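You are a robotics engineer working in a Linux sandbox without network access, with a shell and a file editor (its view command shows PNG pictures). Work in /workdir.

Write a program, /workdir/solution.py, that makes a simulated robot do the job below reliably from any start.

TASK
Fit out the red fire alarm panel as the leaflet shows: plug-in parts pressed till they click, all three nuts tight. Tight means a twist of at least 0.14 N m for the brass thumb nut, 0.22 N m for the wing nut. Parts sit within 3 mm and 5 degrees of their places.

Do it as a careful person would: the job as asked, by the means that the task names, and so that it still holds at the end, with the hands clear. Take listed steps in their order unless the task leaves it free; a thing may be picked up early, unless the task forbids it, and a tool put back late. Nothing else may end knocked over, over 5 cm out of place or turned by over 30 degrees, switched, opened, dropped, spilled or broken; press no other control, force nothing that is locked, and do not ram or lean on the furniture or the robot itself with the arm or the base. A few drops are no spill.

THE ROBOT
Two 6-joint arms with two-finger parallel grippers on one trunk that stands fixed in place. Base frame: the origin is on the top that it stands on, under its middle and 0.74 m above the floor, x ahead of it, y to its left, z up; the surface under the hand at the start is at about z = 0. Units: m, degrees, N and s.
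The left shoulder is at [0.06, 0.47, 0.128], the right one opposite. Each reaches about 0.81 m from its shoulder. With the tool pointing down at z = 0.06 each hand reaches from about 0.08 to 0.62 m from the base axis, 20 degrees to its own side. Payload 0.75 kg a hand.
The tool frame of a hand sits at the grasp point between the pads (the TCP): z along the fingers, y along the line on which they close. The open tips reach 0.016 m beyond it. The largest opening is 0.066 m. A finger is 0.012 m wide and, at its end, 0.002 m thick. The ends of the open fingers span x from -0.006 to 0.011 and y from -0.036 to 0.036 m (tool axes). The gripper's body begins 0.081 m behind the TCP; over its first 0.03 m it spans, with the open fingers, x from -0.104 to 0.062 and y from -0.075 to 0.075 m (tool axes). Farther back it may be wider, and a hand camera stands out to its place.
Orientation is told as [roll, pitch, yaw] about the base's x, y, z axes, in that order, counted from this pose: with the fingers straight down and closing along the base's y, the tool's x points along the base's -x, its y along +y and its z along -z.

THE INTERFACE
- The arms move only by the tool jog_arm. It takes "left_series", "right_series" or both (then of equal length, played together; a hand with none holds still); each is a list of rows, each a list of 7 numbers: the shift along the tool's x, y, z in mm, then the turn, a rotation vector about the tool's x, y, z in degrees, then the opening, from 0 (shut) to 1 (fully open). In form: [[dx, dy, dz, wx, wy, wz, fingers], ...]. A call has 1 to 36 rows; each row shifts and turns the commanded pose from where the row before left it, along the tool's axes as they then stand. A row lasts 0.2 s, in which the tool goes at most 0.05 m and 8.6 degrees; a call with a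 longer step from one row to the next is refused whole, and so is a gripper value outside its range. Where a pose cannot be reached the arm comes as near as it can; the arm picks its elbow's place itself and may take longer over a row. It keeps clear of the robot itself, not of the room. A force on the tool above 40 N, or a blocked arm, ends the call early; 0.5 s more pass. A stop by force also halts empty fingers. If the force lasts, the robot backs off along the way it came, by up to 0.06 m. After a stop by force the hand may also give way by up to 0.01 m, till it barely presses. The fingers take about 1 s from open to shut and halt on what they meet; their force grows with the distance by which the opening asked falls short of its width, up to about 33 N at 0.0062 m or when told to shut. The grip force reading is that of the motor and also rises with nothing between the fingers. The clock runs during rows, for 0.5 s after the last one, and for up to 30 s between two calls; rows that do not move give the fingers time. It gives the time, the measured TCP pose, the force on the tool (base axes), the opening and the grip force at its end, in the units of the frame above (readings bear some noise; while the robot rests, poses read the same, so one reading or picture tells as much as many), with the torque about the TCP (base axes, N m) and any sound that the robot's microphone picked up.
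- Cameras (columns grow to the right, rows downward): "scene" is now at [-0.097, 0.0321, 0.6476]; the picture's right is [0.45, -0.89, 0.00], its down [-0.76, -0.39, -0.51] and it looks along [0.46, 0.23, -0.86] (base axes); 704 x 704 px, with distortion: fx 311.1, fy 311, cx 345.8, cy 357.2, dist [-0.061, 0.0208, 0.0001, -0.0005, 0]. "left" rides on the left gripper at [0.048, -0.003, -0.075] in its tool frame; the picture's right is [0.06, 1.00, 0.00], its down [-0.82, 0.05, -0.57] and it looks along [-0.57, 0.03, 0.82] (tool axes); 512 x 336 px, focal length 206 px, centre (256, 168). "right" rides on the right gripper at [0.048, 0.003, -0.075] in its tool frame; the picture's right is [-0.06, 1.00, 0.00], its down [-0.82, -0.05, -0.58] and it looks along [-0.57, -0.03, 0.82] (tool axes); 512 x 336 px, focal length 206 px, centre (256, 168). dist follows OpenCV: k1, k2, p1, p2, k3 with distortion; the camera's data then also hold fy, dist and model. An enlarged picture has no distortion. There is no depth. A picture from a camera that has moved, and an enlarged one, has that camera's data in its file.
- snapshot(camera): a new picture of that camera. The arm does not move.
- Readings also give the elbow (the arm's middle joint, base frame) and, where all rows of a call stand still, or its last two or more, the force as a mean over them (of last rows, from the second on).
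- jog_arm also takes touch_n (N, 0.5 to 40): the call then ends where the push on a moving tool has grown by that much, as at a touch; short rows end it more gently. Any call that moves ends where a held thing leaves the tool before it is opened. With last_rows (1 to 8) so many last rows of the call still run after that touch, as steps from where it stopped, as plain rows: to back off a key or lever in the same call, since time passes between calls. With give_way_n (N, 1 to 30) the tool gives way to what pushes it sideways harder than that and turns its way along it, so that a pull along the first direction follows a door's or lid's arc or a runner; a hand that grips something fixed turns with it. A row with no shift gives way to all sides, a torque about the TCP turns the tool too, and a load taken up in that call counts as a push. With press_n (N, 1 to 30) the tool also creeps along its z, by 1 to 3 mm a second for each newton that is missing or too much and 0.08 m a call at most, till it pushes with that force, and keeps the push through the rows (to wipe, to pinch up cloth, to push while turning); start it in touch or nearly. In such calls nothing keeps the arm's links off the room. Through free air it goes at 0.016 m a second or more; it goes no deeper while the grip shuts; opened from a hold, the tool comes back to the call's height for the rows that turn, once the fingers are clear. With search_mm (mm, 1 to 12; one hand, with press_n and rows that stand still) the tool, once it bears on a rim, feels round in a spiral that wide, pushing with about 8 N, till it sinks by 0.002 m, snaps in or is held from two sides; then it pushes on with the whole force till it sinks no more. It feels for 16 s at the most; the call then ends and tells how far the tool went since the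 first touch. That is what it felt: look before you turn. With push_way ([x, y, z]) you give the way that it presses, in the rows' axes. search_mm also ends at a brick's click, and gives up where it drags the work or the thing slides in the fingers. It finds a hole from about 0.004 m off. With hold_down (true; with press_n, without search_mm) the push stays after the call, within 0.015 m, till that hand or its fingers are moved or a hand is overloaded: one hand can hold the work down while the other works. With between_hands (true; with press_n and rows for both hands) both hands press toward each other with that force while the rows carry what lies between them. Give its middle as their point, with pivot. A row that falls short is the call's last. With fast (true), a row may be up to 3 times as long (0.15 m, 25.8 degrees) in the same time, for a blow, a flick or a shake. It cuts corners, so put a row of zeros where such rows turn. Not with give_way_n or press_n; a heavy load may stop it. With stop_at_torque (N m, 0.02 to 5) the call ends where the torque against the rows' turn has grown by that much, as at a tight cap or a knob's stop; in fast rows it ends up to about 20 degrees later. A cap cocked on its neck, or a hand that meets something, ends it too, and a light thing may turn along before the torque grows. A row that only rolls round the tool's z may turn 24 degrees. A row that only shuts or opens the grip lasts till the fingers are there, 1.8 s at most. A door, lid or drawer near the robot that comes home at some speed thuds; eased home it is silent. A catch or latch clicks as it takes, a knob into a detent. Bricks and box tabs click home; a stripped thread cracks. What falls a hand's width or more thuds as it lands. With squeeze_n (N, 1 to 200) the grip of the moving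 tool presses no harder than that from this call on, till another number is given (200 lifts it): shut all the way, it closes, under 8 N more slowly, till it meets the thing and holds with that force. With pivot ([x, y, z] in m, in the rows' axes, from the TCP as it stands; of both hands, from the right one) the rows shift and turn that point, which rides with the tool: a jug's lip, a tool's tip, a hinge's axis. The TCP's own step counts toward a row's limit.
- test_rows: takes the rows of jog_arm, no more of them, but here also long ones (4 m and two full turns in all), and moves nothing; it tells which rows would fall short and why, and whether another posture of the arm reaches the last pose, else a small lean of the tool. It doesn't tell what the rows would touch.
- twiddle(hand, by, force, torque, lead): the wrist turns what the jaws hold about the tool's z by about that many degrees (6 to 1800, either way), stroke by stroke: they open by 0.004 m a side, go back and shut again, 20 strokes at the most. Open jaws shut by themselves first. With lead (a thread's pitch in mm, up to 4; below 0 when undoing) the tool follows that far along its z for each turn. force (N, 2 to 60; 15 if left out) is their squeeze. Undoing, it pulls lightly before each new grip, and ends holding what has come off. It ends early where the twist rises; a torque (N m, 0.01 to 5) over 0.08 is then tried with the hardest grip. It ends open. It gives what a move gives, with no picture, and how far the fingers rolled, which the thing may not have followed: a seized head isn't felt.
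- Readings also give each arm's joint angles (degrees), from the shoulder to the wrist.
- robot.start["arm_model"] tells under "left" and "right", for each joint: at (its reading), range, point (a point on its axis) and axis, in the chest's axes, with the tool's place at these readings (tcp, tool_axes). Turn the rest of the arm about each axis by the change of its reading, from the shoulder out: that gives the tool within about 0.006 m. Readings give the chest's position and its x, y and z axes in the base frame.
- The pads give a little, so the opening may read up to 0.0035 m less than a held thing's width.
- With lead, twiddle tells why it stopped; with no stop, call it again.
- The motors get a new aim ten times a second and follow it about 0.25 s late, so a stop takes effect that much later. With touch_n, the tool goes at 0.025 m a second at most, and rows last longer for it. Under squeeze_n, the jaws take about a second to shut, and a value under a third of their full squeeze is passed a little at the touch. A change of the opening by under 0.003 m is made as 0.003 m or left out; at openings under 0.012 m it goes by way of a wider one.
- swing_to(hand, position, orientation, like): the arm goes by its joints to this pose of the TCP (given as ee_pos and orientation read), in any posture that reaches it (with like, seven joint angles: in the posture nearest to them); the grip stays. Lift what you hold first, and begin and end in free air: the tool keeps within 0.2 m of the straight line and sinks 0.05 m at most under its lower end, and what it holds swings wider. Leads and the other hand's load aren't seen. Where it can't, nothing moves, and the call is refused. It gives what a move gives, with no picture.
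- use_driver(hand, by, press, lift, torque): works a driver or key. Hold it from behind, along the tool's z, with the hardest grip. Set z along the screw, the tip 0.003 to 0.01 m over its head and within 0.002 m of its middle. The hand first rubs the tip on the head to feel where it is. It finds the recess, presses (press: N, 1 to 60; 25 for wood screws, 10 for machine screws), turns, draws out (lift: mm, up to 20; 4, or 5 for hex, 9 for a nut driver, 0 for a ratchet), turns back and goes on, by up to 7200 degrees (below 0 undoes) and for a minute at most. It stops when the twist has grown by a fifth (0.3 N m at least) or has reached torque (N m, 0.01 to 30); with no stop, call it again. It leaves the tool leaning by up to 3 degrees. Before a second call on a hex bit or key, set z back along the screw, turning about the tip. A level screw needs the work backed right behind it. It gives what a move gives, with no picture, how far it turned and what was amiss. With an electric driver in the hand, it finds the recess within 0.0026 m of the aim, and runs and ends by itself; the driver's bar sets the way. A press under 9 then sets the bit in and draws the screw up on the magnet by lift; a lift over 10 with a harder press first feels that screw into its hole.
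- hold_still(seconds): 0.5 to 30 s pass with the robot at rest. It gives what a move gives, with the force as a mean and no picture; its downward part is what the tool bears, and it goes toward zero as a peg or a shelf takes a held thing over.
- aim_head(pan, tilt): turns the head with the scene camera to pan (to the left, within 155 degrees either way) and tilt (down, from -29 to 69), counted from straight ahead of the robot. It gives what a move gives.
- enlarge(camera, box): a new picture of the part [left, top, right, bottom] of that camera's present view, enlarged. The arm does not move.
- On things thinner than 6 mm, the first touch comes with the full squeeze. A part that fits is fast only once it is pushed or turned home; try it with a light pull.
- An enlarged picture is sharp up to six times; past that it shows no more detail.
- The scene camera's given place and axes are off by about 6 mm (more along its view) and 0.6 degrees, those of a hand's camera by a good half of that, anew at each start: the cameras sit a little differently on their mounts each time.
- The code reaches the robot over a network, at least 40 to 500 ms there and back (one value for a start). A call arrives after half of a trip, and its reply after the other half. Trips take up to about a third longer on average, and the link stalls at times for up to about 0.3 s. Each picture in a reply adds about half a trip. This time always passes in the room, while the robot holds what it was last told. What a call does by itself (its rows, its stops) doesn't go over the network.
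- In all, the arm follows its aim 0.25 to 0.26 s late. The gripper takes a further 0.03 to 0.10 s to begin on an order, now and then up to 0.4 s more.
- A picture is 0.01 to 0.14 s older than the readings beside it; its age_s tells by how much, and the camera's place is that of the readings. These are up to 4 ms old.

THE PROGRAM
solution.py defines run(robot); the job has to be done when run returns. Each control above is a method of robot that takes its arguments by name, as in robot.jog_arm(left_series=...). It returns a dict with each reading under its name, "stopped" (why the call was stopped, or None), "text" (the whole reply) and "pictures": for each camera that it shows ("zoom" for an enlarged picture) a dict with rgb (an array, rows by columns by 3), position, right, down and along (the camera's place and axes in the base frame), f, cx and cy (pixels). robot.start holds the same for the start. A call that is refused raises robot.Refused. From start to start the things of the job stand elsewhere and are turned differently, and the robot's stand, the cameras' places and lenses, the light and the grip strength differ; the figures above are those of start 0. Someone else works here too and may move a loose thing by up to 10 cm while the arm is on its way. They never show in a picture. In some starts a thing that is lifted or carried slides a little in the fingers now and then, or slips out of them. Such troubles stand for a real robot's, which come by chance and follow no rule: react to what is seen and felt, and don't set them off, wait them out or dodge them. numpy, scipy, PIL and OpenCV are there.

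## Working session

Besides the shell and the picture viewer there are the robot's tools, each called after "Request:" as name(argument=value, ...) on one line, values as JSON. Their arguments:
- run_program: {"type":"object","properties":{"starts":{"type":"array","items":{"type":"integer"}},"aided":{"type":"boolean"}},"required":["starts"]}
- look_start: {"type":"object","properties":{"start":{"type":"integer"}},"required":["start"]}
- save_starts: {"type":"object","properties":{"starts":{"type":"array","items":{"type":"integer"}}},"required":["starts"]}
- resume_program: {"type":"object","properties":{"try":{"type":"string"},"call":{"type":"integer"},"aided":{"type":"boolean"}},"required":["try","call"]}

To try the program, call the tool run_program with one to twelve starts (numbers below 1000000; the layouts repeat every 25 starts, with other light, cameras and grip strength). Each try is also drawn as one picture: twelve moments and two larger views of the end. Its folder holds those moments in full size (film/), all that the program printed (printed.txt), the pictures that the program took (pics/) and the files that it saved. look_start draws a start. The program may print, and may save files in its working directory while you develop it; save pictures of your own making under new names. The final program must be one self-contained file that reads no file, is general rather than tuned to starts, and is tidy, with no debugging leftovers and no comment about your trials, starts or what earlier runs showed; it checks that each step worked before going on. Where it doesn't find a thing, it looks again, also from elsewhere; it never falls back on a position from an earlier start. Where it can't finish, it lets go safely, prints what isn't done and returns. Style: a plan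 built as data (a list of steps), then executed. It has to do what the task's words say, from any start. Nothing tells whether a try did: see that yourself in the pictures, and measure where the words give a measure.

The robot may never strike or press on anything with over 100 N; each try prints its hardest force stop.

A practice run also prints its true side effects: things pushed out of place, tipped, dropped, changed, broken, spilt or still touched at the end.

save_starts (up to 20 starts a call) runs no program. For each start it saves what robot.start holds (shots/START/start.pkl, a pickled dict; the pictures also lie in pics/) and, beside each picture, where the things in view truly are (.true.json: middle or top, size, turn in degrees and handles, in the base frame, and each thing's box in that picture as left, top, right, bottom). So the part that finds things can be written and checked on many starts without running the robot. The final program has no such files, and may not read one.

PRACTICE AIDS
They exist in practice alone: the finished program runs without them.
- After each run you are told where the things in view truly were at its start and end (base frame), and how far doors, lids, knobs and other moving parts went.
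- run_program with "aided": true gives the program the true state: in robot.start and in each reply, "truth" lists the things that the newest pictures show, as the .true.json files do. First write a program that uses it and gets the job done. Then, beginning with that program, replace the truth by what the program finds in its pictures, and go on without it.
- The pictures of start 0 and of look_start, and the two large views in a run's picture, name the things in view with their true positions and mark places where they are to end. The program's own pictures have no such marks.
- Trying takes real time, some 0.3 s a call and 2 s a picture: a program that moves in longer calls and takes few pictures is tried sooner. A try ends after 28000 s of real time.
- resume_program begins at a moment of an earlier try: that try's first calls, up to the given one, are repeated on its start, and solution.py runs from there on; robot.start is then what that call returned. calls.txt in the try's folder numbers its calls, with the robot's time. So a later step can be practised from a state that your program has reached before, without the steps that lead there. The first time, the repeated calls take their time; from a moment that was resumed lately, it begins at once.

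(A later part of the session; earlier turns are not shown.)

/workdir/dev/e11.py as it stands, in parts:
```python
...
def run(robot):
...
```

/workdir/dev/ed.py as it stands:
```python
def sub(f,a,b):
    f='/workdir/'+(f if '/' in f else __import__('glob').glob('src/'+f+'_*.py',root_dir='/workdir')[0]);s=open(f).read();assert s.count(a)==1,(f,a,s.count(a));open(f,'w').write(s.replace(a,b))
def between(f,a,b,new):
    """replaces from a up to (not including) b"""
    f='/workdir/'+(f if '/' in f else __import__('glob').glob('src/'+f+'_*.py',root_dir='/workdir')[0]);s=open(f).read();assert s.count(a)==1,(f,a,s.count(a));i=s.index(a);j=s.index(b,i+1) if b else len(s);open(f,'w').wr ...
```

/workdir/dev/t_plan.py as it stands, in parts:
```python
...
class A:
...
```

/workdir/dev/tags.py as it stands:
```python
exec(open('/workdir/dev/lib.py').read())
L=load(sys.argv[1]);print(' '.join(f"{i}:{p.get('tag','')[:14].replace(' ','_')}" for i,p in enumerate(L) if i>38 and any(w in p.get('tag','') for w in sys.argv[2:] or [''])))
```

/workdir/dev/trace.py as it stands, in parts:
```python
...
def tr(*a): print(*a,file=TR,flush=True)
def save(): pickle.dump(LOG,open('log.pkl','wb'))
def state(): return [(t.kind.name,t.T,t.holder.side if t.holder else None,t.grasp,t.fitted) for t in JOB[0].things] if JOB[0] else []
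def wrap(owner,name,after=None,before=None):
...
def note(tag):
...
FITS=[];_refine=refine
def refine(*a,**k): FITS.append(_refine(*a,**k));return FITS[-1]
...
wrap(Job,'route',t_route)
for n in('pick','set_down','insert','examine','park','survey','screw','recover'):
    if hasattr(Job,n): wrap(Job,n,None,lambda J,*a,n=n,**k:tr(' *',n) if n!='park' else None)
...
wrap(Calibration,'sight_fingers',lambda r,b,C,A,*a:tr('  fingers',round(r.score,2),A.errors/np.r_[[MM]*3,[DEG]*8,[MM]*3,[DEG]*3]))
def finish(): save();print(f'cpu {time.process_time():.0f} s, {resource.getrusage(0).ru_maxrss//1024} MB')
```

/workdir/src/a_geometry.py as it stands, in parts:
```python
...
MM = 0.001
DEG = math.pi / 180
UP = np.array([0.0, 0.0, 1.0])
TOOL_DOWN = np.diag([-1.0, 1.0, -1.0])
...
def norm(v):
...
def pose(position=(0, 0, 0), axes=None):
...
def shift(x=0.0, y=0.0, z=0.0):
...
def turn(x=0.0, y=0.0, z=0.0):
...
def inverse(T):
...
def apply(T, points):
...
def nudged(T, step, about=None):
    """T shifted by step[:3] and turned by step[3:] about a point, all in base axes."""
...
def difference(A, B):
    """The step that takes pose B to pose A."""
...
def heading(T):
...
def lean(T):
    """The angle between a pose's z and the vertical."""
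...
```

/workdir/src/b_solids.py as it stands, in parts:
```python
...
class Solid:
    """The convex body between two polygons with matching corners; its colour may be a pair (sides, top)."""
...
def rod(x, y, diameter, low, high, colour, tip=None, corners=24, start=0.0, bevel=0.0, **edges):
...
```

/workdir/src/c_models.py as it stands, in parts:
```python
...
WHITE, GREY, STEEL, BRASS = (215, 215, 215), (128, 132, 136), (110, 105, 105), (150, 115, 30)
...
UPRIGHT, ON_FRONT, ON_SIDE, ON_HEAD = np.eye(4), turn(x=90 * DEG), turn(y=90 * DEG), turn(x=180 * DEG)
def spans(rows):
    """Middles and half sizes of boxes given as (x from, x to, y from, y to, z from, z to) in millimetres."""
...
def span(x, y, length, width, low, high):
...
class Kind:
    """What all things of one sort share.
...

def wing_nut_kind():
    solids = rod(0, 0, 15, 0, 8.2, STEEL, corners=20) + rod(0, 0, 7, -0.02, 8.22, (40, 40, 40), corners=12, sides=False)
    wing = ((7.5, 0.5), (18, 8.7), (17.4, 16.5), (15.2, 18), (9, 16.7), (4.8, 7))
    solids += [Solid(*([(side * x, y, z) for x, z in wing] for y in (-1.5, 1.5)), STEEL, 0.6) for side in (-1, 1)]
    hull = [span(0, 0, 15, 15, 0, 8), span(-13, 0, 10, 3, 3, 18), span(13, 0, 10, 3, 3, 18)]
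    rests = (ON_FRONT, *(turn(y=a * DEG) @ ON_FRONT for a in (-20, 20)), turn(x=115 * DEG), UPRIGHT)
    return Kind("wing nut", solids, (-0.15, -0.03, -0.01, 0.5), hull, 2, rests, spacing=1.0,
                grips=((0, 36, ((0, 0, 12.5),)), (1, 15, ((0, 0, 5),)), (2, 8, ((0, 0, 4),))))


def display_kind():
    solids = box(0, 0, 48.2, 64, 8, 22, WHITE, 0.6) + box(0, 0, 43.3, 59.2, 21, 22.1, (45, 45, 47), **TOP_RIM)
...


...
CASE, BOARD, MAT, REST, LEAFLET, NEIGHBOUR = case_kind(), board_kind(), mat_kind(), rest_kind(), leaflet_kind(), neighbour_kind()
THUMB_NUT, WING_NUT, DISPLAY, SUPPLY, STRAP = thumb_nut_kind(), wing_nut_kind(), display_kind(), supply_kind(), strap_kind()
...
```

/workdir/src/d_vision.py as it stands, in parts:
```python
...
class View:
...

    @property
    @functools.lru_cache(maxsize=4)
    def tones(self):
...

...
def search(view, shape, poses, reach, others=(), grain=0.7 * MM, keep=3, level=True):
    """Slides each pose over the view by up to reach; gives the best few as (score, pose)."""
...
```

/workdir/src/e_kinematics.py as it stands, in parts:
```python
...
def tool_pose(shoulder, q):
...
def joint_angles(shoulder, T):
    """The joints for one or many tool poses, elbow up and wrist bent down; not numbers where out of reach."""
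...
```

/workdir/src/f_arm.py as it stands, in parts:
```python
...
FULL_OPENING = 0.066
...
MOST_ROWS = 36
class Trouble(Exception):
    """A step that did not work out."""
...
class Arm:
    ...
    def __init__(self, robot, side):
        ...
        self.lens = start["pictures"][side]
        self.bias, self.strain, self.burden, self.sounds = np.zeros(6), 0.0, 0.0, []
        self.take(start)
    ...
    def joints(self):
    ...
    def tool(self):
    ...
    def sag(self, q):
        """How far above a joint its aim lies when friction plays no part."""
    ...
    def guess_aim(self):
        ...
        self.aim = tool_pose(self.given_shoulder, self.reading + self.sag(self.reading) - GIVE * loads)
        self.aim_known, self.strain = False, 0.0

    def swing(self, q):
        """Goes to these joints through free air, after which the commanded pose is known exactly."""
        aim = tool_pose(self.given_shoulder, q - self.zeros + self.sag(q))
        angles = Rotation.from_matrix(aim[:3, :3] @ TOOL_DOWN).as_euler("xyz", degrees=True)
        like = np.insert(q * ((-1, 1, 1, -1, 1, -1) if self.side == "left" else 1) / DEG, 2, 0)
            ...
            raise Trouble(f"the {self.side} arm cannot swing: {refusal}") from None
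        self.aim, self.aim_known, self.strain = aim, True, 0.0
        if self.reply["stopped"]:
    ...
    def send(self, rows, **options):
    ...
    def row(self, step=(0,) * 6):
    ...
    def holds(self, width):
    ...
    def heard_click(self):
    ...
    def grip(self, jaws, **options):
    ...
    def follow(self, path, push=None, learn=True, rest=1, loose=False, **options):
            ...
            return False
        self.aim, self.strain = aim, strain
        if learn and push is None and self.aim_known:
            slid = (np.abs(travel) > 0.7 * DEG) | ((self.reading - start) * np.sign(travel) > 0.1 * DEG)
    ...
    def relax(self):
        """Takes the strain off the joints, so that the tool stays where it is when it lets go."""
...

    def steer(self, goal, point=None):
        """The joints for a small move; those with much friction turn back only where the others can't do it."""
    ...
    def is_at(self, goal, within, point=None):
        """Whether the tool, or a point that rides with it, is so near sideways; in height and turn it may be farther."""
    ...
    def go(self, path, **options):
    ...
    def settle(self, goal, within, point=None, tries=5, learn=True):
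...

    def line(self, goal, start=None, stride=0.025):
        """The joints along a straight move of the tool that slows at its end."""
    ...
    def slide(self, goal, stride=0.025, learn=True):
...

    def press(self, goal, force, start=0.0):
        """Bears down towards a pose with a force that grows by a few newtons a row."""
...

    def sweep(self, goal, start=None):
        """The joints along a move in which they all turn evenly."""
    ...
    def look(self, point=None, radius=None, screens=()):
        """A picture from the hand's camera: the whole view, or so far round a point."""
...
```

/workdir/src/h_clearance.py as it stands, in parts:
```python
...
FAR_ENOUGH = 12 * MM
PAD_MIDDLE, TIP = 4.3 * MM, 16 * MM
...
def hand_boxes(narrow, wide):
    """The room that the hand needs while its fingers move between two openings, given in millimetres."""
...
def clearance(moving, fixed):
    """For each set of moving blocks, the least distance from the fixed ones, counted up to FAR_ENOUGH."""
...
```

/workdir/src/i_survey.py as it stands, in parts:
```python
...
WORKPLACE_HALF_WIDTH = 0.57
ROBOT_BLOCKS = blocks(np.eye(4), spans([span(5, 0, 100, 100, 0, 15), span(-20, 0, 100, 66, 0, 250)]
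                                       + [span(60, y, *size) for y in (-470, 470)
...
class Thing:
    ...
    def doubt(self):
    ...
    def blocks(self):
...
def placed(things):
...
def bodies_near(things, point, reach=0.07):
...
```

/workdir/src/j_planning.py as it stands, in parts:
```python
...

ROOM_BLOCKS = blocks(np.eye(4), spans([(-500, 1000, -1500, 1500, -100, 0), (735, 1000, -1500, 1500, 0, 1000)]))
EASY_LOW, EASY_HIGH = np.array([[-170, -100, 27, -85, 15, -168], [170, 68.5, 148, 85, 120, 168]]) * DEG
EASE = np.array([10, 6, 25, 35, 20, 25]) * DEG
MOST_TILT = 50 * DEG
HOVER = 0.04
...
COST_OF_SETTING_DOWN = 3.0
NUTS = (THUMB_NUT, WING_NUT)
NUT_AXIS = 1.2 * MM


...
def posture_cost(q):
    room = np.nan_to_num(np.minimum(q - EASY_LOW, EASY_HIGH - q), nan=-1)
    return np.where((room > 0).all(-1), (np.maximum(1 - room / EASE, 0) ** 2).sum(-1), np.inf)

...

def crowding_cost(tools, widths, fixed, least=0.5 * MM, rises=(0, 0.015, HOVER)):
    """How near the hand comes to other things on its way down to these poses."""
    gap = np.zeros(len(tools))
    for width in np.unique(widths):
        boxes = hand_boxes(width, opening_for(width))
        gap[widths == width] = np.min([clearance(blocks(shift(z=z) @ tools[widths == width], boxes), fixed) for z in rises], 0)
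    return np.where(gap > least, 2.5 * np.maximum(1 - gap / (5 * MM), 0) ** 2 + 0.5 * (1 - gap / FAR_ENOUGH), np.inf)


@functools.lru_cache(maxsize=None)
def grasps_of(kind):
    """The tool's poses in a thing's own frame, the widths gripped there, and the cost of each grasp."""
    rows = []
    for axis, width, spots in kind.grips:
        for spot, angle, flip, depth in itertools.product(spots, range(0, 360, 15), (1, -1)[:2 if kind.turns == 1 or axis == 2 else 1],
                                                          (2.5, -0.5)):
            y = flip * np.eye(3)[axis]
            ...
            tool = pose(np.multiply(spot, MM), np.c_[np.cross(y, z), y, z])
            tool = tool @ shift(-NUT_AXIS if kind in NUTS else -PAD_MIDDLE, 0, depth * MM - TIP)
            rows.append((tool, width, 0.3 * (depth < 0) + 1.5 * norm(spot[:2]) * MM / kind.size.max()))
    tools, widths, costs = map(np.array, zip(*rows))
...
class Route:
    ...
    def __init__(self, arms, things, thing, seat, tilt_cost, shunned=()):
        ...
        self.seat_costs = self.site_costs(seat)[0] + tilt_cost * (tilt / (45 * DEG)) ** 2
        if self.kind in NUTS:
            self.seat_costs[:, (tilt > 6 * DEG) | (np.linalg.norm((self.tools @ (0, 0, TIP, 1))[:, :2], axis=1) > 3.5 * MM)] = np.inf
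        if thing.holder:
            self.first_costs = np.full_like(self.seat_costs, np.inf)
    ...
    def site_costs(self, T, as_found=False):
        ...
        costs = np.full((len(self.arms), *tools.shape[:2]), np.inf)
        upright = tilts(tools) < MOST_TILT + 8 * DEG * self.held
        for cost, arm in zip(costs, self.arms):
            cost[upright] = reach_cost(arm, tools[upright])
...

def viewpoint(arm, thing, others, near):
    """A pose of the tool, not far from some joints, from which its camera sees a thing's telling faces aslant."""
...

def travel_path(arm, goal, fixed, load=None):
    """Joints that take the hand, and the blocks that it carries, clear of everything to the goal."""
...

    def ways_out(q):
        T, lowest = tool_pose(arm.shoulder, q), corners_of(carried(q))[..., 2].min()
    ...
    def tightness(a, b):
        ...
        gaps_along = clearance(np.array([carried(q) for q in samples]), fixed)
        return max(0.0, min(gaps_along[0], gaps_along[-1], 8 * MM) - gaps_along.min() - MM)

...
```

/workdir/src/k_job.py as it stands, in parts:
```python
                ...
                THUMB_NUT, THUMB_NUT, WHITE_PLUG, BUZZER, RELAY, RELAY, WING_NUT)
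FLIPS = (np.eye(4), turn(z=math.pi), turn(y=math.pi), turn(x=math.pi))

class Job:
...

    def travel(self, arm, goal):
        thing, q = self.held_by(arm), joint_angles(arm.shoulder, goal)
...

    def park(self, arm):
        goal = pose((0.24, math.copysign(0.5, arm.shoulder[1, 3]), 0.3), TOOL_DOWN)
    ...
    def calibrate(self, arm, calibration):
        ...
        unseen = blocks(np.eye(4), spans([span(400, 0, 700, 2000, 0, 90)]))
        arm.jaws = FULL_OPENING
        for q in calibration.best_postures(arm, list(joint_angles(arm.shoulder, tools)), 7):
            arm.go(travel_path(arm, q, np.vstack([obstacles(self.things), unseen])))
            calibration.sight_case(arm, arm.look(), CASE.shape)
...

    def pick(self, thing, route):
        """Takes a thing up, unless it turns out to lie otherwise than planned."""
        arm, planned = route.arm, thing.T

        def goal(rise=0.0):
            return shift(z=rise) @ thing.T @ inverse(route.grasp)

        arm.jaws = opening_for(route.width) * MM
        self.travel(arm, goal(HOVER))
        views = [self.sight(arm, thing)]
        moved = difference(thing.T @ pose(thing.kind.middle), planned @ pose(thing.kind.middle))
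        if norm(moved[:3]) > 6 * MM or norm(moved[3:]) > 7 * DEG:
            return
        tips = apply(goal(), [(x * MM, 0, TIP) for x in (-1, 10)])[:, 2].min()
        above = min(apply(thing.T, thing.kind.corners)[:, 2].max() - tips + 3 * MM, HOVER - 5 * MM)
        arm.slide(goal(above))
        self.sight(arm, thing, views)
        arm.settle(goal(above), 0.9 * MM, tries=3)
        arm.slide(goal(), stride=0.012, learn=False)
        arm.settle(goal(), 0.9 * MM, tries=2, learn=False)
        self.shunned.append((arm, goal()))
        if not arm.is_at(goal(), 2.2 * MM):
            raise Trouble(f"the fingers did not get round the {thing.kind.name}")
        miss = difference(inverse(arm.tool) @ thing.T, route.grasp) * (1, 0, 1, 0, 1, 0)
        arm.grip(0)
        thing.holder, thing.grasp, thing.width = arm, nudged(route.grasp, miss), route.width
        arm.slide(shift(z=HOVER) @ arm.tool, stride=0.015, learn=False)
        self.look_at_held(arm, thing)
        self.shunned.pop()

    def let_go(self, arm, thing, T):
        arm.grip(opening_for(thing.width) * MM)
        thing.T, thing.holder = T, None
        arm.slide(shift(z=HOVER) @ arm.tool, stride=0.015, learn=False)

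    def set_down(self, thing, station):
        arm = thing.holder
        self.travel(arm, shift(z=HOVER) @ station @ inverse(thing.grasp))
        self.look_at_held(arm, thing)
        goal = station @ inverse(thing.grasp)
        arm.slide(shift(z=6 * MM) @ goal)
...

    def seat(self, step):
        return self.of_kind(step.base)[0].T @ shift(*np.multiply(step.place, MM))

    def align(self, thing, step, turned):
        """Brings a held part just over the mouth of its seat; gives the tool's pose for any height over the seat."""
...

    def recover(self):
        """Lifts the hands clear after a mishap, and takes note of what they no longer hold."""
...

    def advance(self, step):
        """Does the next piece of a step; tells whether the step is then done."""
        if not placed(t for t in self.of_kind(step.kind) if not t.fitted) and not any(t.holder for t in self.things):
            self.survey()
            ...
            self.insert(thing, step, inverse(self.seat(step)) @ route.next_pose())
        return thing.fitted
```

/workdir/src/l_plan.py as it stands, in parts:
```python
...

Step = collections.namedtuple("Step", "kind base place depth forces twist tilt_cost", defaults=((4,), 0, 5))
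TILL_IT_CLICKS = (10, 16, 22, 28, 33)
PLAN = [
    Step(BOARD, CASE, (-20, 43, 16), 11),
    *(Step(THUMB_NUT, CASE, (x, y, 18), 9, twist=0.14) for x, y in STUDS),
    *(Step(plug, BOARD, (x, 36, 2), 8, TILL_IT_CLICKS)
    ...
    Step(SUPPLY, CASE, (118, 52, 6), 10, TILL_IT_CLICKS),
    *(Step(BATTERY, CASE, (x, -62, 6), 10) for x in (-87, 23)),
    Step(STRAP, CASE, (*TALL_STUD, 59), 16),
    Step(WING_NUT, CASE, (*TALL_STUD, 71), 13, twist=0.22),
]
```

View /workdir/tmp/a.jpg

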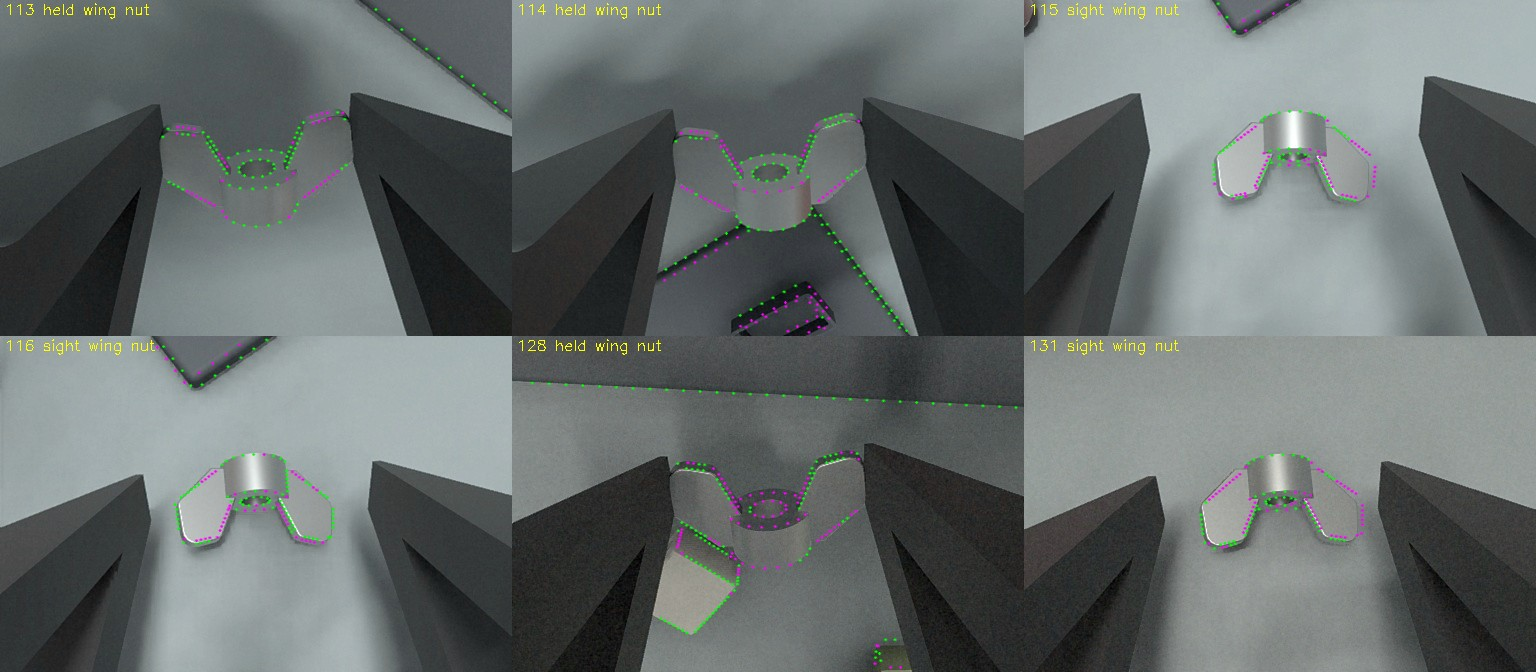

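```bash
cd /workdir
python3 - <<'E'
exec(open('dev/ed.py').read())
# models
between('c','def wing_nut_kind','def display_kind','''def wing_nut_kind():
    solids = rod(0, 0, 15, 0, 8.1, STEEL, corners=20) + rod(0, 0, 6.7, -0.02, 8.12, (40, 40, 40), corners=12, sides=False)
    wing = ((5, 1), (9.7, 1), (17.85, 8.9), (17.1, 16.3), (15.4, 18.2), (8.9, 17.1), (5, 8.3))
    solids += [Solid(*([(side * x, y, z) for x, z in wing] for y in (-1.6, 1.6)), STEEL, 0.5) for side in (-1, 1)]
    hull = [span(0, 0, 15, 15, 0, 8), span(-12.8, 0, 9.6, 3, 3, 18), span(12.8, 0, 9.6, 3, 3, 18)]
    rests = (ON_FRONT, *(turn(y=a * DEG) @ ON_FRONT for a in (-17, 17)), turn(x=115 * DEG), UPRIGHT)
    return Kind("wing nut", solids, (-0.15, -0.03, -0.01, 0.5), hull, 2, rests, spacing=1.0,
                grips=((0, 35.5, ((0, 0, 12),)), (1, 15, ((0, 0, 5),)), (2, 8, ((0, 0, 4),))))


''')
# arm
sub('f','''        if learn and push is None and self.aim_known:''','''        if learn and push is None:''')
sub('f','''        aim = tool_pose(self.given_shoulder, q - self.zeros + self.sag(q))
''','''        self.bias = self.bias * self.aim_known
        aim = tool_pose(self.given_shoulder, q - self.zeros + self.sag(q))
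''')
sub('f','''    def steer(self''','''    def roll(self, angle, stride=23 * DEG, **options):
        """Turns the last joint alone; tells whether it went all the way."""
        count = min(math.ceil(abs(angle) / stride), MOST_ROWS)
        done = self.send([self.row((0, 0, 0, 0, 0, angle / count / DEG))] * count, **options)
        self.aim = self.aim @ turn(z=angle) if done else self.read
        return done

    def steer(self''')
sub('f','''    def line(self''','''    def lower(self, goal, hold, within, point=lambda: None, stride=2.5 * MM):
        """Sinks to a pose by steps that correct the miss sideways; waits at the height hold till that is small."""
        waits = stalls = 0
        while (left := self.tool[2, 3] - goal[2, 3]) > 0.7 * MM and stalls < 3:
            lined_up = waits > 5 or left < hold - 1.5 * MM or self.is_at(shift(z=left) @ goal, within, point())
            height = max(left - stride, 0 if lined_up else min(hold, left))
            self.go([self.steer(shift(z=height) @ goal, point())], rest=0, learn=left > hold - 1.5 * MM)
            waits += height > left - 0.7 * MM
            stalls += height <= left - 0.7 * MM < self.tool[2, 3] - goal[2, 3] - 0.4 * MM

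    def line(self''')
between('f','    def press(self','    def sweep(','''    def press(self, force, depth=0.0):
        """Bears down with a force, and with that of an aim so much lower; gives how far the tool sank."""
        start = self.tool
        forces = np.linspace(self.pressure, force, 2 + int(abs(force - self.pressure) / 6))[1:]
        self.go([joint_angles(self.shoulder, shift(z=-depth) @ start)] * len(forces), push=-np.outer(forces, UP), rest=2)
        return start[2, 3] - self.tool[2, 3]

''')
sub('f','''        self.aim, self.strain = aim, strain
''','''        self.aim, self.strain, self.pressure = aim, strain, 0.0 if push is None else -push[-1][2]
''')
sub('f','''self.bias, self.strain, self.burden, self.sounds = np.zeros(6), 0.0, 0.0, []''','''self.bias, self.strain, self.pressure, self.burden, self.sounds = np.zeros(6), 0.0, 0.0, 0.0, []''')
sub('f','''self.aim_known, self.strain = False, 0.0''','''self.aim_known, self.strain, self.pressure = False, 0.0, 0.0''')
sub('f','''self.aim, self.aim_known, self.strain = aim, True, 0.0''','''self.aim, self.aim_known, self.strain, self.pressure = aim, True, 0.0, 0.0''')
sub('i','''span(-20, 0, 100, 66, 0, 250)]''','''span(-20, 0, 100, 66, 0, 250)]''')
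# planning
sub('j','''ROOM_BLOCKS = blocks(np.eye(4), spans([(-500, 1000, -1500, 1500, -100, 0), (735, 1000, -1500, 1500, 0, 1000)]))
EASY_LOW, EASY_HIGH = np.array([[-170, -100, 27, -85, 15, -168], [170, 68.5, 148, 85, 120, 168]]) * DEG
EASE = np.array([10, 6, 25, 35, 20, 25]) * DEG
''','''ROOM_BLOCKS = blocks(np.eye(4), spans([(-500, 1000, -1500, 1500, -100, 0), (735, 1000, -1500, 1500, 0, 1000),
                                       span(-30, 0, 140, 100, 60, 700)]))
EASY_LOW, EASY_HIGH = np.array([[-170, -100, 29, -125, 15, -168], [170, 68.5, 148, 125, 120, 168]]) * DEG
EASE = np.array([10, 6, 30, 70, 20, 25]) * DEG
UNEASE = np.array([1, 1, 3, 2, 1, 1])
''')
sub('j','''(np.maximum(1 - room / EASE, 0) ** 2).sum(-1)''','''np.maximum(1 - room / EASE, 0) ** 2 @ UNEASE''')
sub('j','''NUT_AXIS = 1.2 * MM
''','')
sub('j','''NUTS = (THUMB_NUT, WING_NUT)
''','')
between('j','def crowding_cost','@functools','''def crowding_cost(tools, widths, fixed, least=0.5 * MM, rises=(0, 0.015, HOVER)):
    """How near the hand comes to other things on its way down to these poses; what lies beneath it counts less."""
    beneath = (fixed[:, 3:5].min(1) > 0.045) & (fixed[:, 2] + fixed[:, 5] < 0.02)
    gap, lowest = np.zeros((2, len(tools)))
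    for width in np.unique(widths):
        boxes, these = hand_boxes(width, opening_for(width)), widths == width
        gap[these] = np.min([clearance(blocks(shift(z=z) @ tools[these], boxes), fixed[~beneath]) for z in rises], 0)
        lowest[these] = clearance(blocks(tools[these], boxes), fixed[beneath])
    free, gap = (gap > least) & (lowest > least - 0.5 * MM), np.minimum(gap, lowest + 3 * MM)
    return np.where(free, 2.5 * np.maximum(1 - gap / (5 * MM), 0) ** 2 + 0.5 * (1 - gap / FAR_ENOUGH), np.inf)


''')
sub('j','''                                                          (2.5, -0.5)):''','''                                                          (4, 2.5) if kind is WING_NUT else (2.5, 1, -0.5)):''')
sub('j','''shift(-NUT_AXIS if kind in NUTS else -PAD_MIDDLE, 0, depth * MM - TIP)''','''shift(-PAD_MIDDLE, 0, depth * MM - TIP)''')
sub('j','''0.3 * (depth < 0) +''','''0.15 * (4 - depth) +''')
sub('j','''        if self.kind in NUTS:
            self.seat_costs[:, (tilt > 6 * DEG) | (np.linalg.norm((self.tools @ (0, 0, TIP, 1))[:, :2], axis=1) > 3.5 * MM)] = np.inf
''','')
sub('j','''        upright = tilts(tools) < MOST_TILT + 8 * DEG * self.held
''','''        upright = tilts(tools) < (MOST_TILT if T[2, 3] < 0.07 else 80 * DEG) + 8 * DEG * self.held
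''')
between('j','def travel_path','    def ways_out','''def carried_blocks(arm, jaws, load):
    """The room that a hand needs, with what it holds, while its fingers go to an opening."""
    own = blocks(np.eye(4), hand_boxes(*sorted(round(width / MM) for width in (jaws, arm.opening))))
    return own if load is None else np.vstack([own, blocks(load.grasp, load.kind.hull)])


def moved(own, T):
    return np.c_[apply(T, own[:, :3]), own[:, 3:6], (T[:3, :3] @ own[:, 6:].reshape(-1, 3, 3)).reshape(-1, 9)]


def headroom(arm, T, own, fixed):
    """The least rise over a pose at which the hand has room all round."""
    rises = np.arange(0, 0.125, 0.008)
    tools = np.array([shift(z=z) @ T for z in rises])
    within_reach = np.logical_and.accumulate(np.isfinite(posture_cost(joint_angles(arm.shoulder, tools))) | (rises == 0))
    gap = clearance(np.array([moved(own, tool) for tool in tools[within_reach]]), fixed)
    return rises[np.argmax(np.minimum(gap, 11 * MM) - 0.04 * rises[within_reach])]


def travel_path(arm, goal, own, fixed):
    """Joints that take the hand clear of everything to the goal."""
    roomy = own + np.r_[0, 0, 0, [4 * MM] * 3, [0] * 9]

    def carried(q):
        return moved(roomy, tool_pose(arm.shoulder, q))

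''')
sub('j','''min(gaps_along[0], gaps_along[-1], 8 * MM) - gaps_along.min() - MM)''','''min(gaps_along[0], gaps_along[-1]) - gaps_along.min() - MM)''')
# job
between('k','    def travel(self','    def park(','''    def travel(self, arm, goal, jaws=None):
        """Takes a hand to a pose; out of a tight place and into one it goes slowly and straight."""
        load, fixed = self.held_by(arm), obstacles(self.things)
        if np.isnan(joint_angles(arm.shoulder, goal)).any():
            raise Trouble(f"out of the {arm.side} arm's reach")
        own = carried_blocks(arm, jaws or arm.opening, load)
        if rise := headroom(arm, arm.tool, own, fixed):
            arm.slide(shift(z=rise) @ arm.tool, stride=0.015)
        arm.jaws, above = jaws or arm.jaws, shift(z=(rise := headroom(arm, goal, own, fixed))) @ goal
        arm.go(travel_path(arm, joint_angles(arm.shoulder, above), own, fixed))
        if rise:
            arm.settle(above, 1.2 * MM)
            arm.slide(goal, stride=0.015)

''')
sub('k','''arm.go(travel_path(arm, q, np.vstack([obstacles(self.things), unseen])))''','''arm.go(travel_path(arm, q, carried_blocks(arm, arm.jaws, None), np.vstack([obstacles(self.things), unseen])))''')
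sub('k','''        arm.jaws = FULL_OPENING
        self.travel(arm, viewpoint(arm, thing, self.others(thing), near))''','''        self.travel(arm, viewpoint(arm, thing, self.others(thing), near), FULL_OPENING)''')
between('k','    def pick(self','    def seat(self','''    def pick(self, thing, route):
        """Takes a thing up, unless it turns out to lie otherwise than planned."""
        arm, planned = route.arm, thing.T

        def goal(rise=0.0):
            return shift(z=rise) @ thing.T @ inverse(route.grasp)

        self.travel(arm, goal(HOVER), opening_for(route.width) * MM)
        views = [self.sight(arm, thing)]
        change = difference(thing.T @ pose(thing.kind.middle), planned @ pose(thing.kind.middle))
        if norm(change[:3]) > 6 * MM or norm(change[3:] * (1, 1, thing.kind.turns < 3 or lean(planned) > 0.5)) > 7 * DEG:
            return
        tips = apply(goal(), [(x * MM, 0, TIP) for x in (-1, 10)])[:, 2].min()
        above = min(apply(thing.T, thing.kind.corners)[:, 2].max() - tips + 3 * MM, HOVER - 5 * MM)
        arm.slide(goal(above + 3 * MM))
        self.sight(arm, thing, views)
        self.shunned.append((arm, goal()))
        self.close_on(arm, thing, goal(), above, route.width)
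        miss = difference(inverse(arm.tool) @ thing.T, route.grasp) * (1, 0, 1, 0, 1, 0)
        thing.holder, thing.grasp, thing.width = arm, nudged(route.grasp, miss), route.width
        arm.slide(shift(z=HOVER) @ arm.tool, stride=0.015, learn=False)
        self.look_at_held(arm, thing)
        self.shunned.pop()

    def close_on(self, arm, thing, goal, above, width):
        """Lowers the open fingers round a thing and shuts them."""
        arm.lower(goal, above, 1.1 * MM, stride=7 * MM)
        if (np.abs(difference(goal, arm.tool)[:3] @ goal[:3, :3]) > np.array([3, 3.5, 2.5]) * MM).any():
            raise Trouble(f"the fingers did not get round the {thing.kind.name}")
        arm.grip(0)
        if not arm.holds(width):
            arm.grip(opening_for(width) * MM)
            thing.examined = False
            raise Trouble(f"the fingers missed the {thing.kind.name}")

    def let_go(self, arm, thing, T):
        arm.relax()
        arm.grip(opening_for(thing.width) * MM)
        thing.T, thing.holder = T, None
        arm.slide(shift(z=HOVER) @ arm.tool, stride=0.015, learn=False)

    def set_down(self, thing, station):
        arm = thing.holder
        self.travel(arm, shift(z=0.03) @ station @ inverse(thing.grasp))
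        self.look_at_held(arm, thing)
        goal = station @ inverse(thing.grasp)
        arm.slide(shift(z=8 * MM) @ goal)
        arm.lower(shift(z=-1.8 * MM) @ goal, 5 * MM, 2 * MM, stride=3.5 * MM)
        self.let_go(arm, thing, shift(*(arm.tool @ thing.grasp)[:2, 3] - station[:2, 3]) @ station)

''')
between('k','    def align(self','    def recover(','''    def enter(self, thing, step, turned):
        """Guides a held part into the mouth of its seat, and lowers it till it meets something."""
        arm, base, mouth = thing.holder, self.of_kind(step.base)[0], step.depth * MM

        def goal(height):
            return shift(z=height) @ self.seat(step) @ turned @ inverse(thing.grasp)

        def bottom():
            return (arm.tool @ thing.grasp)[:3, 3]

        self.travel(arm, goal(mouth + 0.022))
        views = [self.look_at_held(arm, thing, 0.03)]
        self.sight_panel(views, base)
        arm.slide(goal(mouth + 7 * MM))
        for _ in range(3):
            views[1:] = [self.look_at_held(arm, thing, 0.015)]
            self.sight_panel(views, base)
            if arm.is_at(goal(self.height(thing, step)), 1.8 * MM, bottom()):
                break
            arm.settle(goal(mouth + 7 * MM), MM, bottom(), tries=2)
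        arm.lower(goal(mouth - 2 * MM), 3.5 * MM, 0.45 * MM, bottom)
        for _ in range(8):
            if arm.press(2, 2.5 * MM) < 0.6 * MM or self.height(thing, step) < -0.5 * MM:
                break
        if self.height(thing, step) > mouth - 2 * MM:
            raise Trouble(f"the {thing.kind.name} did not enter its seat")

    def height(self, thing, step):
        """How far the held part still is over its seat."""
        return (thing.holder.tool @ thing.grasp)[2, 3] - self.seat(step)[2, 3]

    def insert(self, thing, step, turned):
        arm = thing.holder
        arm.sounds.clear()
        self.enter(thing, step, turned)
        for force in step.forces:
            if not arm.heard_click():
                arm.press(force, MM)
        if not arm.heard_click():
            self.look_at_held(arm, thing)
            tipped = lean(arm.tool @ thing.grasp) > (5 if step.twist else 2.5) * DEG
            if tipped or not step.twist and self.height(thing, step) > 1.8 * MM:
                raise Trouble(f"the {thing.kind.name} did not go home")
        self.let_go(arm, thing, shift(z=self.height(thing, step) * bool(step.twist)) @ self.seat(step) @ turned)
        thing.fitted = True

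    def sight_nut(self, arm, nut, step):
        """Fits a nut on its stud, for its height and the way it points."""
        others, seat = bodies_near(self.others(nut), nut.middle), self.seat(step)
        view = arm.look(nut.middle, 0.035)
        stiffness = doubt((0.6 * MM, 0.6 * MM, 2 * MM), (0.5 * DEG, 0.5 * DEG, 8 * DEG))
        upright = pose((*seat[:2, 3], nut.T[2, 3])) @ turn(z=heading(nut.T))
        fit = refine([view], nut.kind.shape, upright, stiffness, others, (7, 3.5, 1.8, 1))
        if fit.score < 0.5:
            poses = [upright @ turn(z=a * DEG) for a in range(0, 360 // nut.kind.turns, 15)]
            fit = max([fit, *(refine([view], nut.kind.shape, T, stiffness, others, (7, 3.5, 1.8, 1))
                              for _, T in search(view, nut.kind.shape, poses, 4 * MM, others))], key=lambda f: f.score)
        if fit.score < 0.35:
            nut.fitted, nut.examined = False, False
            raise Trouble(f"the {nut.kind.name} is not on its stud")
        nut.T = pose(fit.T[:3, 3]) @ turn(z=heading(fit.T))

    def tighten(self, nut, step):
        """Runs a nut down its stud by rolls of the wrist, till the twist is well over what is asked."""
        wrench = Wrench(self.arms, self.others(nut), nut)
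        arm, jaws = self.use(wrench.arm), opening_for(wrench.width) * MM
        self.travel(arm, shift(z=0.025) @ wrench.start(), jaws)
        for _ in range(MOST_STROKES):
            self.sight_nut(arm, nut, step)
            goal = wrench.start()
            arm.roll(joint_angles(arm.shoulder, goal)[5] - arm.joints[5])
            if arm.tool[2, 3] - goal[2, 3] < 0.01:
                arm.settle(goal, 0.9 * MM, tries=3)
            self.close_on(arm, nut, goal, 0.012, wrench.width)
            arm.press(2)
            first, near_seat = arm.joints[5], nut.T[2, 3] - self.seat(step)[2, 3] < 1.6 * MM
            tight = self.wind(arm, wrench.last, 5 * DEG if near_seat else 15 * DEG, step.twist)
            turned = arm.joints[5] - first
            nut.T = nut.T @ turn(z=-turned) @ shift(z=-0.9 * MM * turned / 2 / math.pi)
            arm.relax()
            arm.grip(jaws)
            if tight:
                nut.tight = True
                arm.slide(shift(z=HOVER) @ arm.tool, stride=0.015, learn=False)
                return arm.swing(arm.joints)
        raise Trouble(f"the {nut.kind.name} does not get tight")

    def wind(self, arm, last, stride, twist):
        """Rolls on to the last joint's angle; tells whether the nut got tight on the way."""
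        while last - arm.joints[5] > 4 * DEG:
            if not arm.roll(min(last - arm.joints[5], MOST_ROWS * stride), stride, stop_at_torque=0.12):
                twists = []
                while len(twists) < 6 or (len(twists) < 30 and np.mean(twists[-3:]) > 0.15 and arm.joints[5] < last + 4 * DEG):
                    arm.roll(1.5 * DEG)
                    twists.append(arm.twist)
                    if len(twists) > 1 and np.mean(twists[-2:]) > TIGHT_MARGIN + 1.2 * twist:
                        return True
        return False

''')
sub('k','''FLIPS = (''','''MOST_STROKES = 30
TIGHT_MARGIN = 0.13
FLIPS = (''')
sub('k','''        if not placed(t for t''','''        if nut := self.nut_on(step):
            self.tighten(nut, step)
            return True
        if not placed(t for t''')
sub('k','''        return thing.fitted
''','''        return thing.fitted and not step.twist
''')
sub('k','''    def advance(self''','''    def nut_on(self, step):
        on_stud = (t for t in self.of_kind(step.kind) if t.fitted and norm((t.T - self.seat(step))[:2, 3]) < 0.01)
        return next(on_stud, None) if step.twist else None

    def advance(self''')
sub('j','''def viewpoint(''','''class Wrench:
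    """The arm that turns a nut on its stud from above, and the first and last angles of its wrist."""

    def __init__(self, arms, others, nut):
        self.nut, self.width = nut, nut.kind.grips[0][1]
        self.grasp = pose((0, 0, 7.5 * MM + TIP), TOOL_DOWN) @ shift(-1.5 * MM if nut.kind is WING_NUT else -0.7 * MM)
        choices, angles = [], np.linspace(EASY_LOW[5], EASY_HIGH[5], 23) * 0.98
        for arm in arms:
            q = joint_angles(arm.shoulder, nut.T @ self.grasp)
            ease = reach_cost(arm, nut.T @ self.grasp @ turn(z=-q[5])) if np.isfinite(q).all() else np.inf
            if np.isfinite(ease):
                tools = np.array([nut.T @ self.grasp @ turn(z=a - q[5]) for a in angles])
                free = np.isfinite(crowding_cost(tools, np.full(len(tools), self.width), obstacles(others), MM, (0,)))
                runs = [[a for a, _ in run] for clear, run in itertools.groupby(zip(angles, free), lambda p: p[1]) if clear]
                choices += [(ease - 0.2 * len(run), arm, run[0], run[-1]) for run in runs if run[-1] - run[0] > 2.2 * math.pi / nut.kind.turns]
        if not choices:
            raise Trouble(f"the {nut.kind.name} cannot be turned")
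        _, self.arm, self.first, self.last = min(choices, key=lambda c: c[0])

    def start(self):
        """The tool's pose at which the next stroke begins."""
        wrist = joint_angles(self.arm.shoulder, self.nut.T @ self.grasp)[5]
        begin = self.first + (wrist - self.first) % (2 * math.pi / self.nut.kind.turns)
        return self.nut.T @ turn(z=wrist - begin) @ self.grasp


def viewpoint(''')
sub('l','''    Step(BOARD, CASE, (-20, 43, 16), 11),''','''    Step(BOARD, CASE, (-20, 43, 16), 11, tilt_cost=2),''')
sub('l','''9, twist=0.14)''','''9, twist=0.14, tilt_cost=1)''')
sub('l','''(x, -62, 6), 10) for''','''(x, -62, 6), 10, tilt_cost=1) for''')
sub('l','''59), 16),''','''59), 16, tilt_cost=1),''')
sub('l','''twist=0.22)''','''twist=0.22, tilt_cost=0)''')
sub('l','''defaults=((4,), 0, 5)''','''defaults=((), 0, 5)''')
sub('dev/trace.py',"""def finish()""","""JL=[]
def t_send(r,b,A,rows,**k):
    if not r: tr('   !!',A.reply['stopped'],[(x,v) for x,v in A.reply.items() if 'reach' in x],A.tool[:3,3]*1000,A.joints/DEG)
wrap(Arm,'send',t_send)
wrap(Arm,'follow',lambda r,b,A,path,push=None,**k:JL.append((A.side,A.reply['clock'],b[0],b[1],A.reading,joint_angles(A.given_shoulder,A.aim),path[-1]-A.zeros,A.bias.copy(),A.aim_known and r,push is not None,k,A.reply[A.side+'_joint angles'],getattr(JOB[0].held_by(A),'kind',CASE).name)),lambda A,*a,**k:(A.reading,joint_angles(A.given_shoulder,A.aim)))
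wrap(Arm,'roll',lambda r,b,A,a,*x,**k:tr(f'   roll {a/DEG:.1f} q6={A.joints[5]/DEG:.1f} tw={A.twist:.2f} lag={(joint_angles(A.given_shoulder,A.aim)[5]-A.reading[5])/DEG:.1f} o={A.opening*1000:.1f} d={difference(A.tool,b)[:3]*1000}',[v for k,v in A.reply.items() if 'sound' in k] or ''),lambda A,*a,**k:A.tool)
wrap(Job,'sight_nut',lambda r,b,J,A,t,s:tr('  nut',note('nut'),[round(f.score,2) for f in FITS],(t.T-J.seat(s))[:3,3]*1000,round(difference(t.T,b)[5]/DEG,1)),lambda J,A,t,s:(FITS.clear(),t.T)[1])
wrap(Job,'enter',lambda r,b,J,t,s,u:tr('  entered h',round(J.height(t,s)*1000,1),'tilt',round(float(tilts(t.holder.tool))/DEG)))
wrap(Job,'let_go',None,lambda J,A,t,T:tr('  let go',difference(A.tool@t.grasp,T)*U))
def finish()""")
sub('dev/trace.py',"def save(): pickle.dump(LOG,open('log.pkl','wb'))","def save(): pickle.dump(LOG,open('log.pkl','wb'));pickle.dump(JL,open('joints.pkl','wb'))")
sub('dev/trace.py',"'screw','recover'","'tighten','recover'")
E
sed -n '/^def run/,$p' dev/e11.py > dev/e12.py; sed -i 's/^STEPS=.*/STEPS=[0,1,3,7,9,12,16,17,18,19]/' dev/e12.py; cat dev/t_plan.py
```

```text
exec(open('/workdir/dev/lib.py').read())
KINDS={k.name:k for k in globals().values() if isinstance(k,Kind)}
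class A:
    def __init__(s,side,y): s.side=side;s.shoulder=shift(.06,y,.128);s.joints=joint_angles(s.shoulder,pose((.24,y*1.06,.3),TOOL_DOWN))
B=lambda x,y:(x-20,y+43,18)
SEATS=[(BOARD,(-20,43,16)),*[(THUMB_NUT,(*s,18)) for s in STUDS],*zip((ORANGE_PLUG,BLUE_PLUG,YELLOW_PLUG,WHITE_PLUG),[B(x,36) for x in(-57,-19,19,57)]),(CARD,B(-76,-8)),(CARD,B(-42,-8)),(RELAY,B(42,2)),(RELAY,B(74,2)),
 (BUZZER,B(60,-32)),(FUSE,B(-12,-36)),(FUSE,B(24,-36)),(DISPLAY,(113,-60,36)),(SUPPLY,(118,52,6)),(BATTERY,(-87,-62,6)),(BATTERY,(23,-62,6)),(STRAP,(-32,-62,59)),(WING_NUT,(-32,-62,71))]
arms=[A('L',.47),A('R',-.47)]
for k in sys.argv[1:]:
    things=[]
    for n,T in pickle.load(open(f'/workdir/tmp/found{k}.pkl','rb')): t=Thing(KINDS[n]);t.T=T;things.append(t)
    case=things[0].T;t0=time.time();s=f'{k} ({case[0,3]:.2f},{case[1,3]:.2f}): '
    for kind,p in SEATS:
        seat=case@shift(*np.array(p)*MM);c=[t for t in things if t.kind is kind and not t.fitted and t.T is not None]
        if not c: s+=f'{kind.name[:4]} none; ';continue
        rs=[Route(arms,things,t,seat,5) for t in c];r=min(rs,key=lambda r:r.cost)
        if np.isfinite(r.cost): s+=f'{kind.name[:4]} {"".join(arms[a].side for a,g in r.states)}{tilts(r.tools[r.states[-1][1]])/DEG:.0f}:{r.cost:.0f} '
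        else: s+=f'{kind.name[:4]} !!!({r.first_costs.min():.0f},{r.seat_costs.min():.0f},{r.thing.middle.round(2)}) '
        r.thing.T=seat;r.thing.fitted=True
    print(s,f'{time.time()-t0:.0f}s')
```

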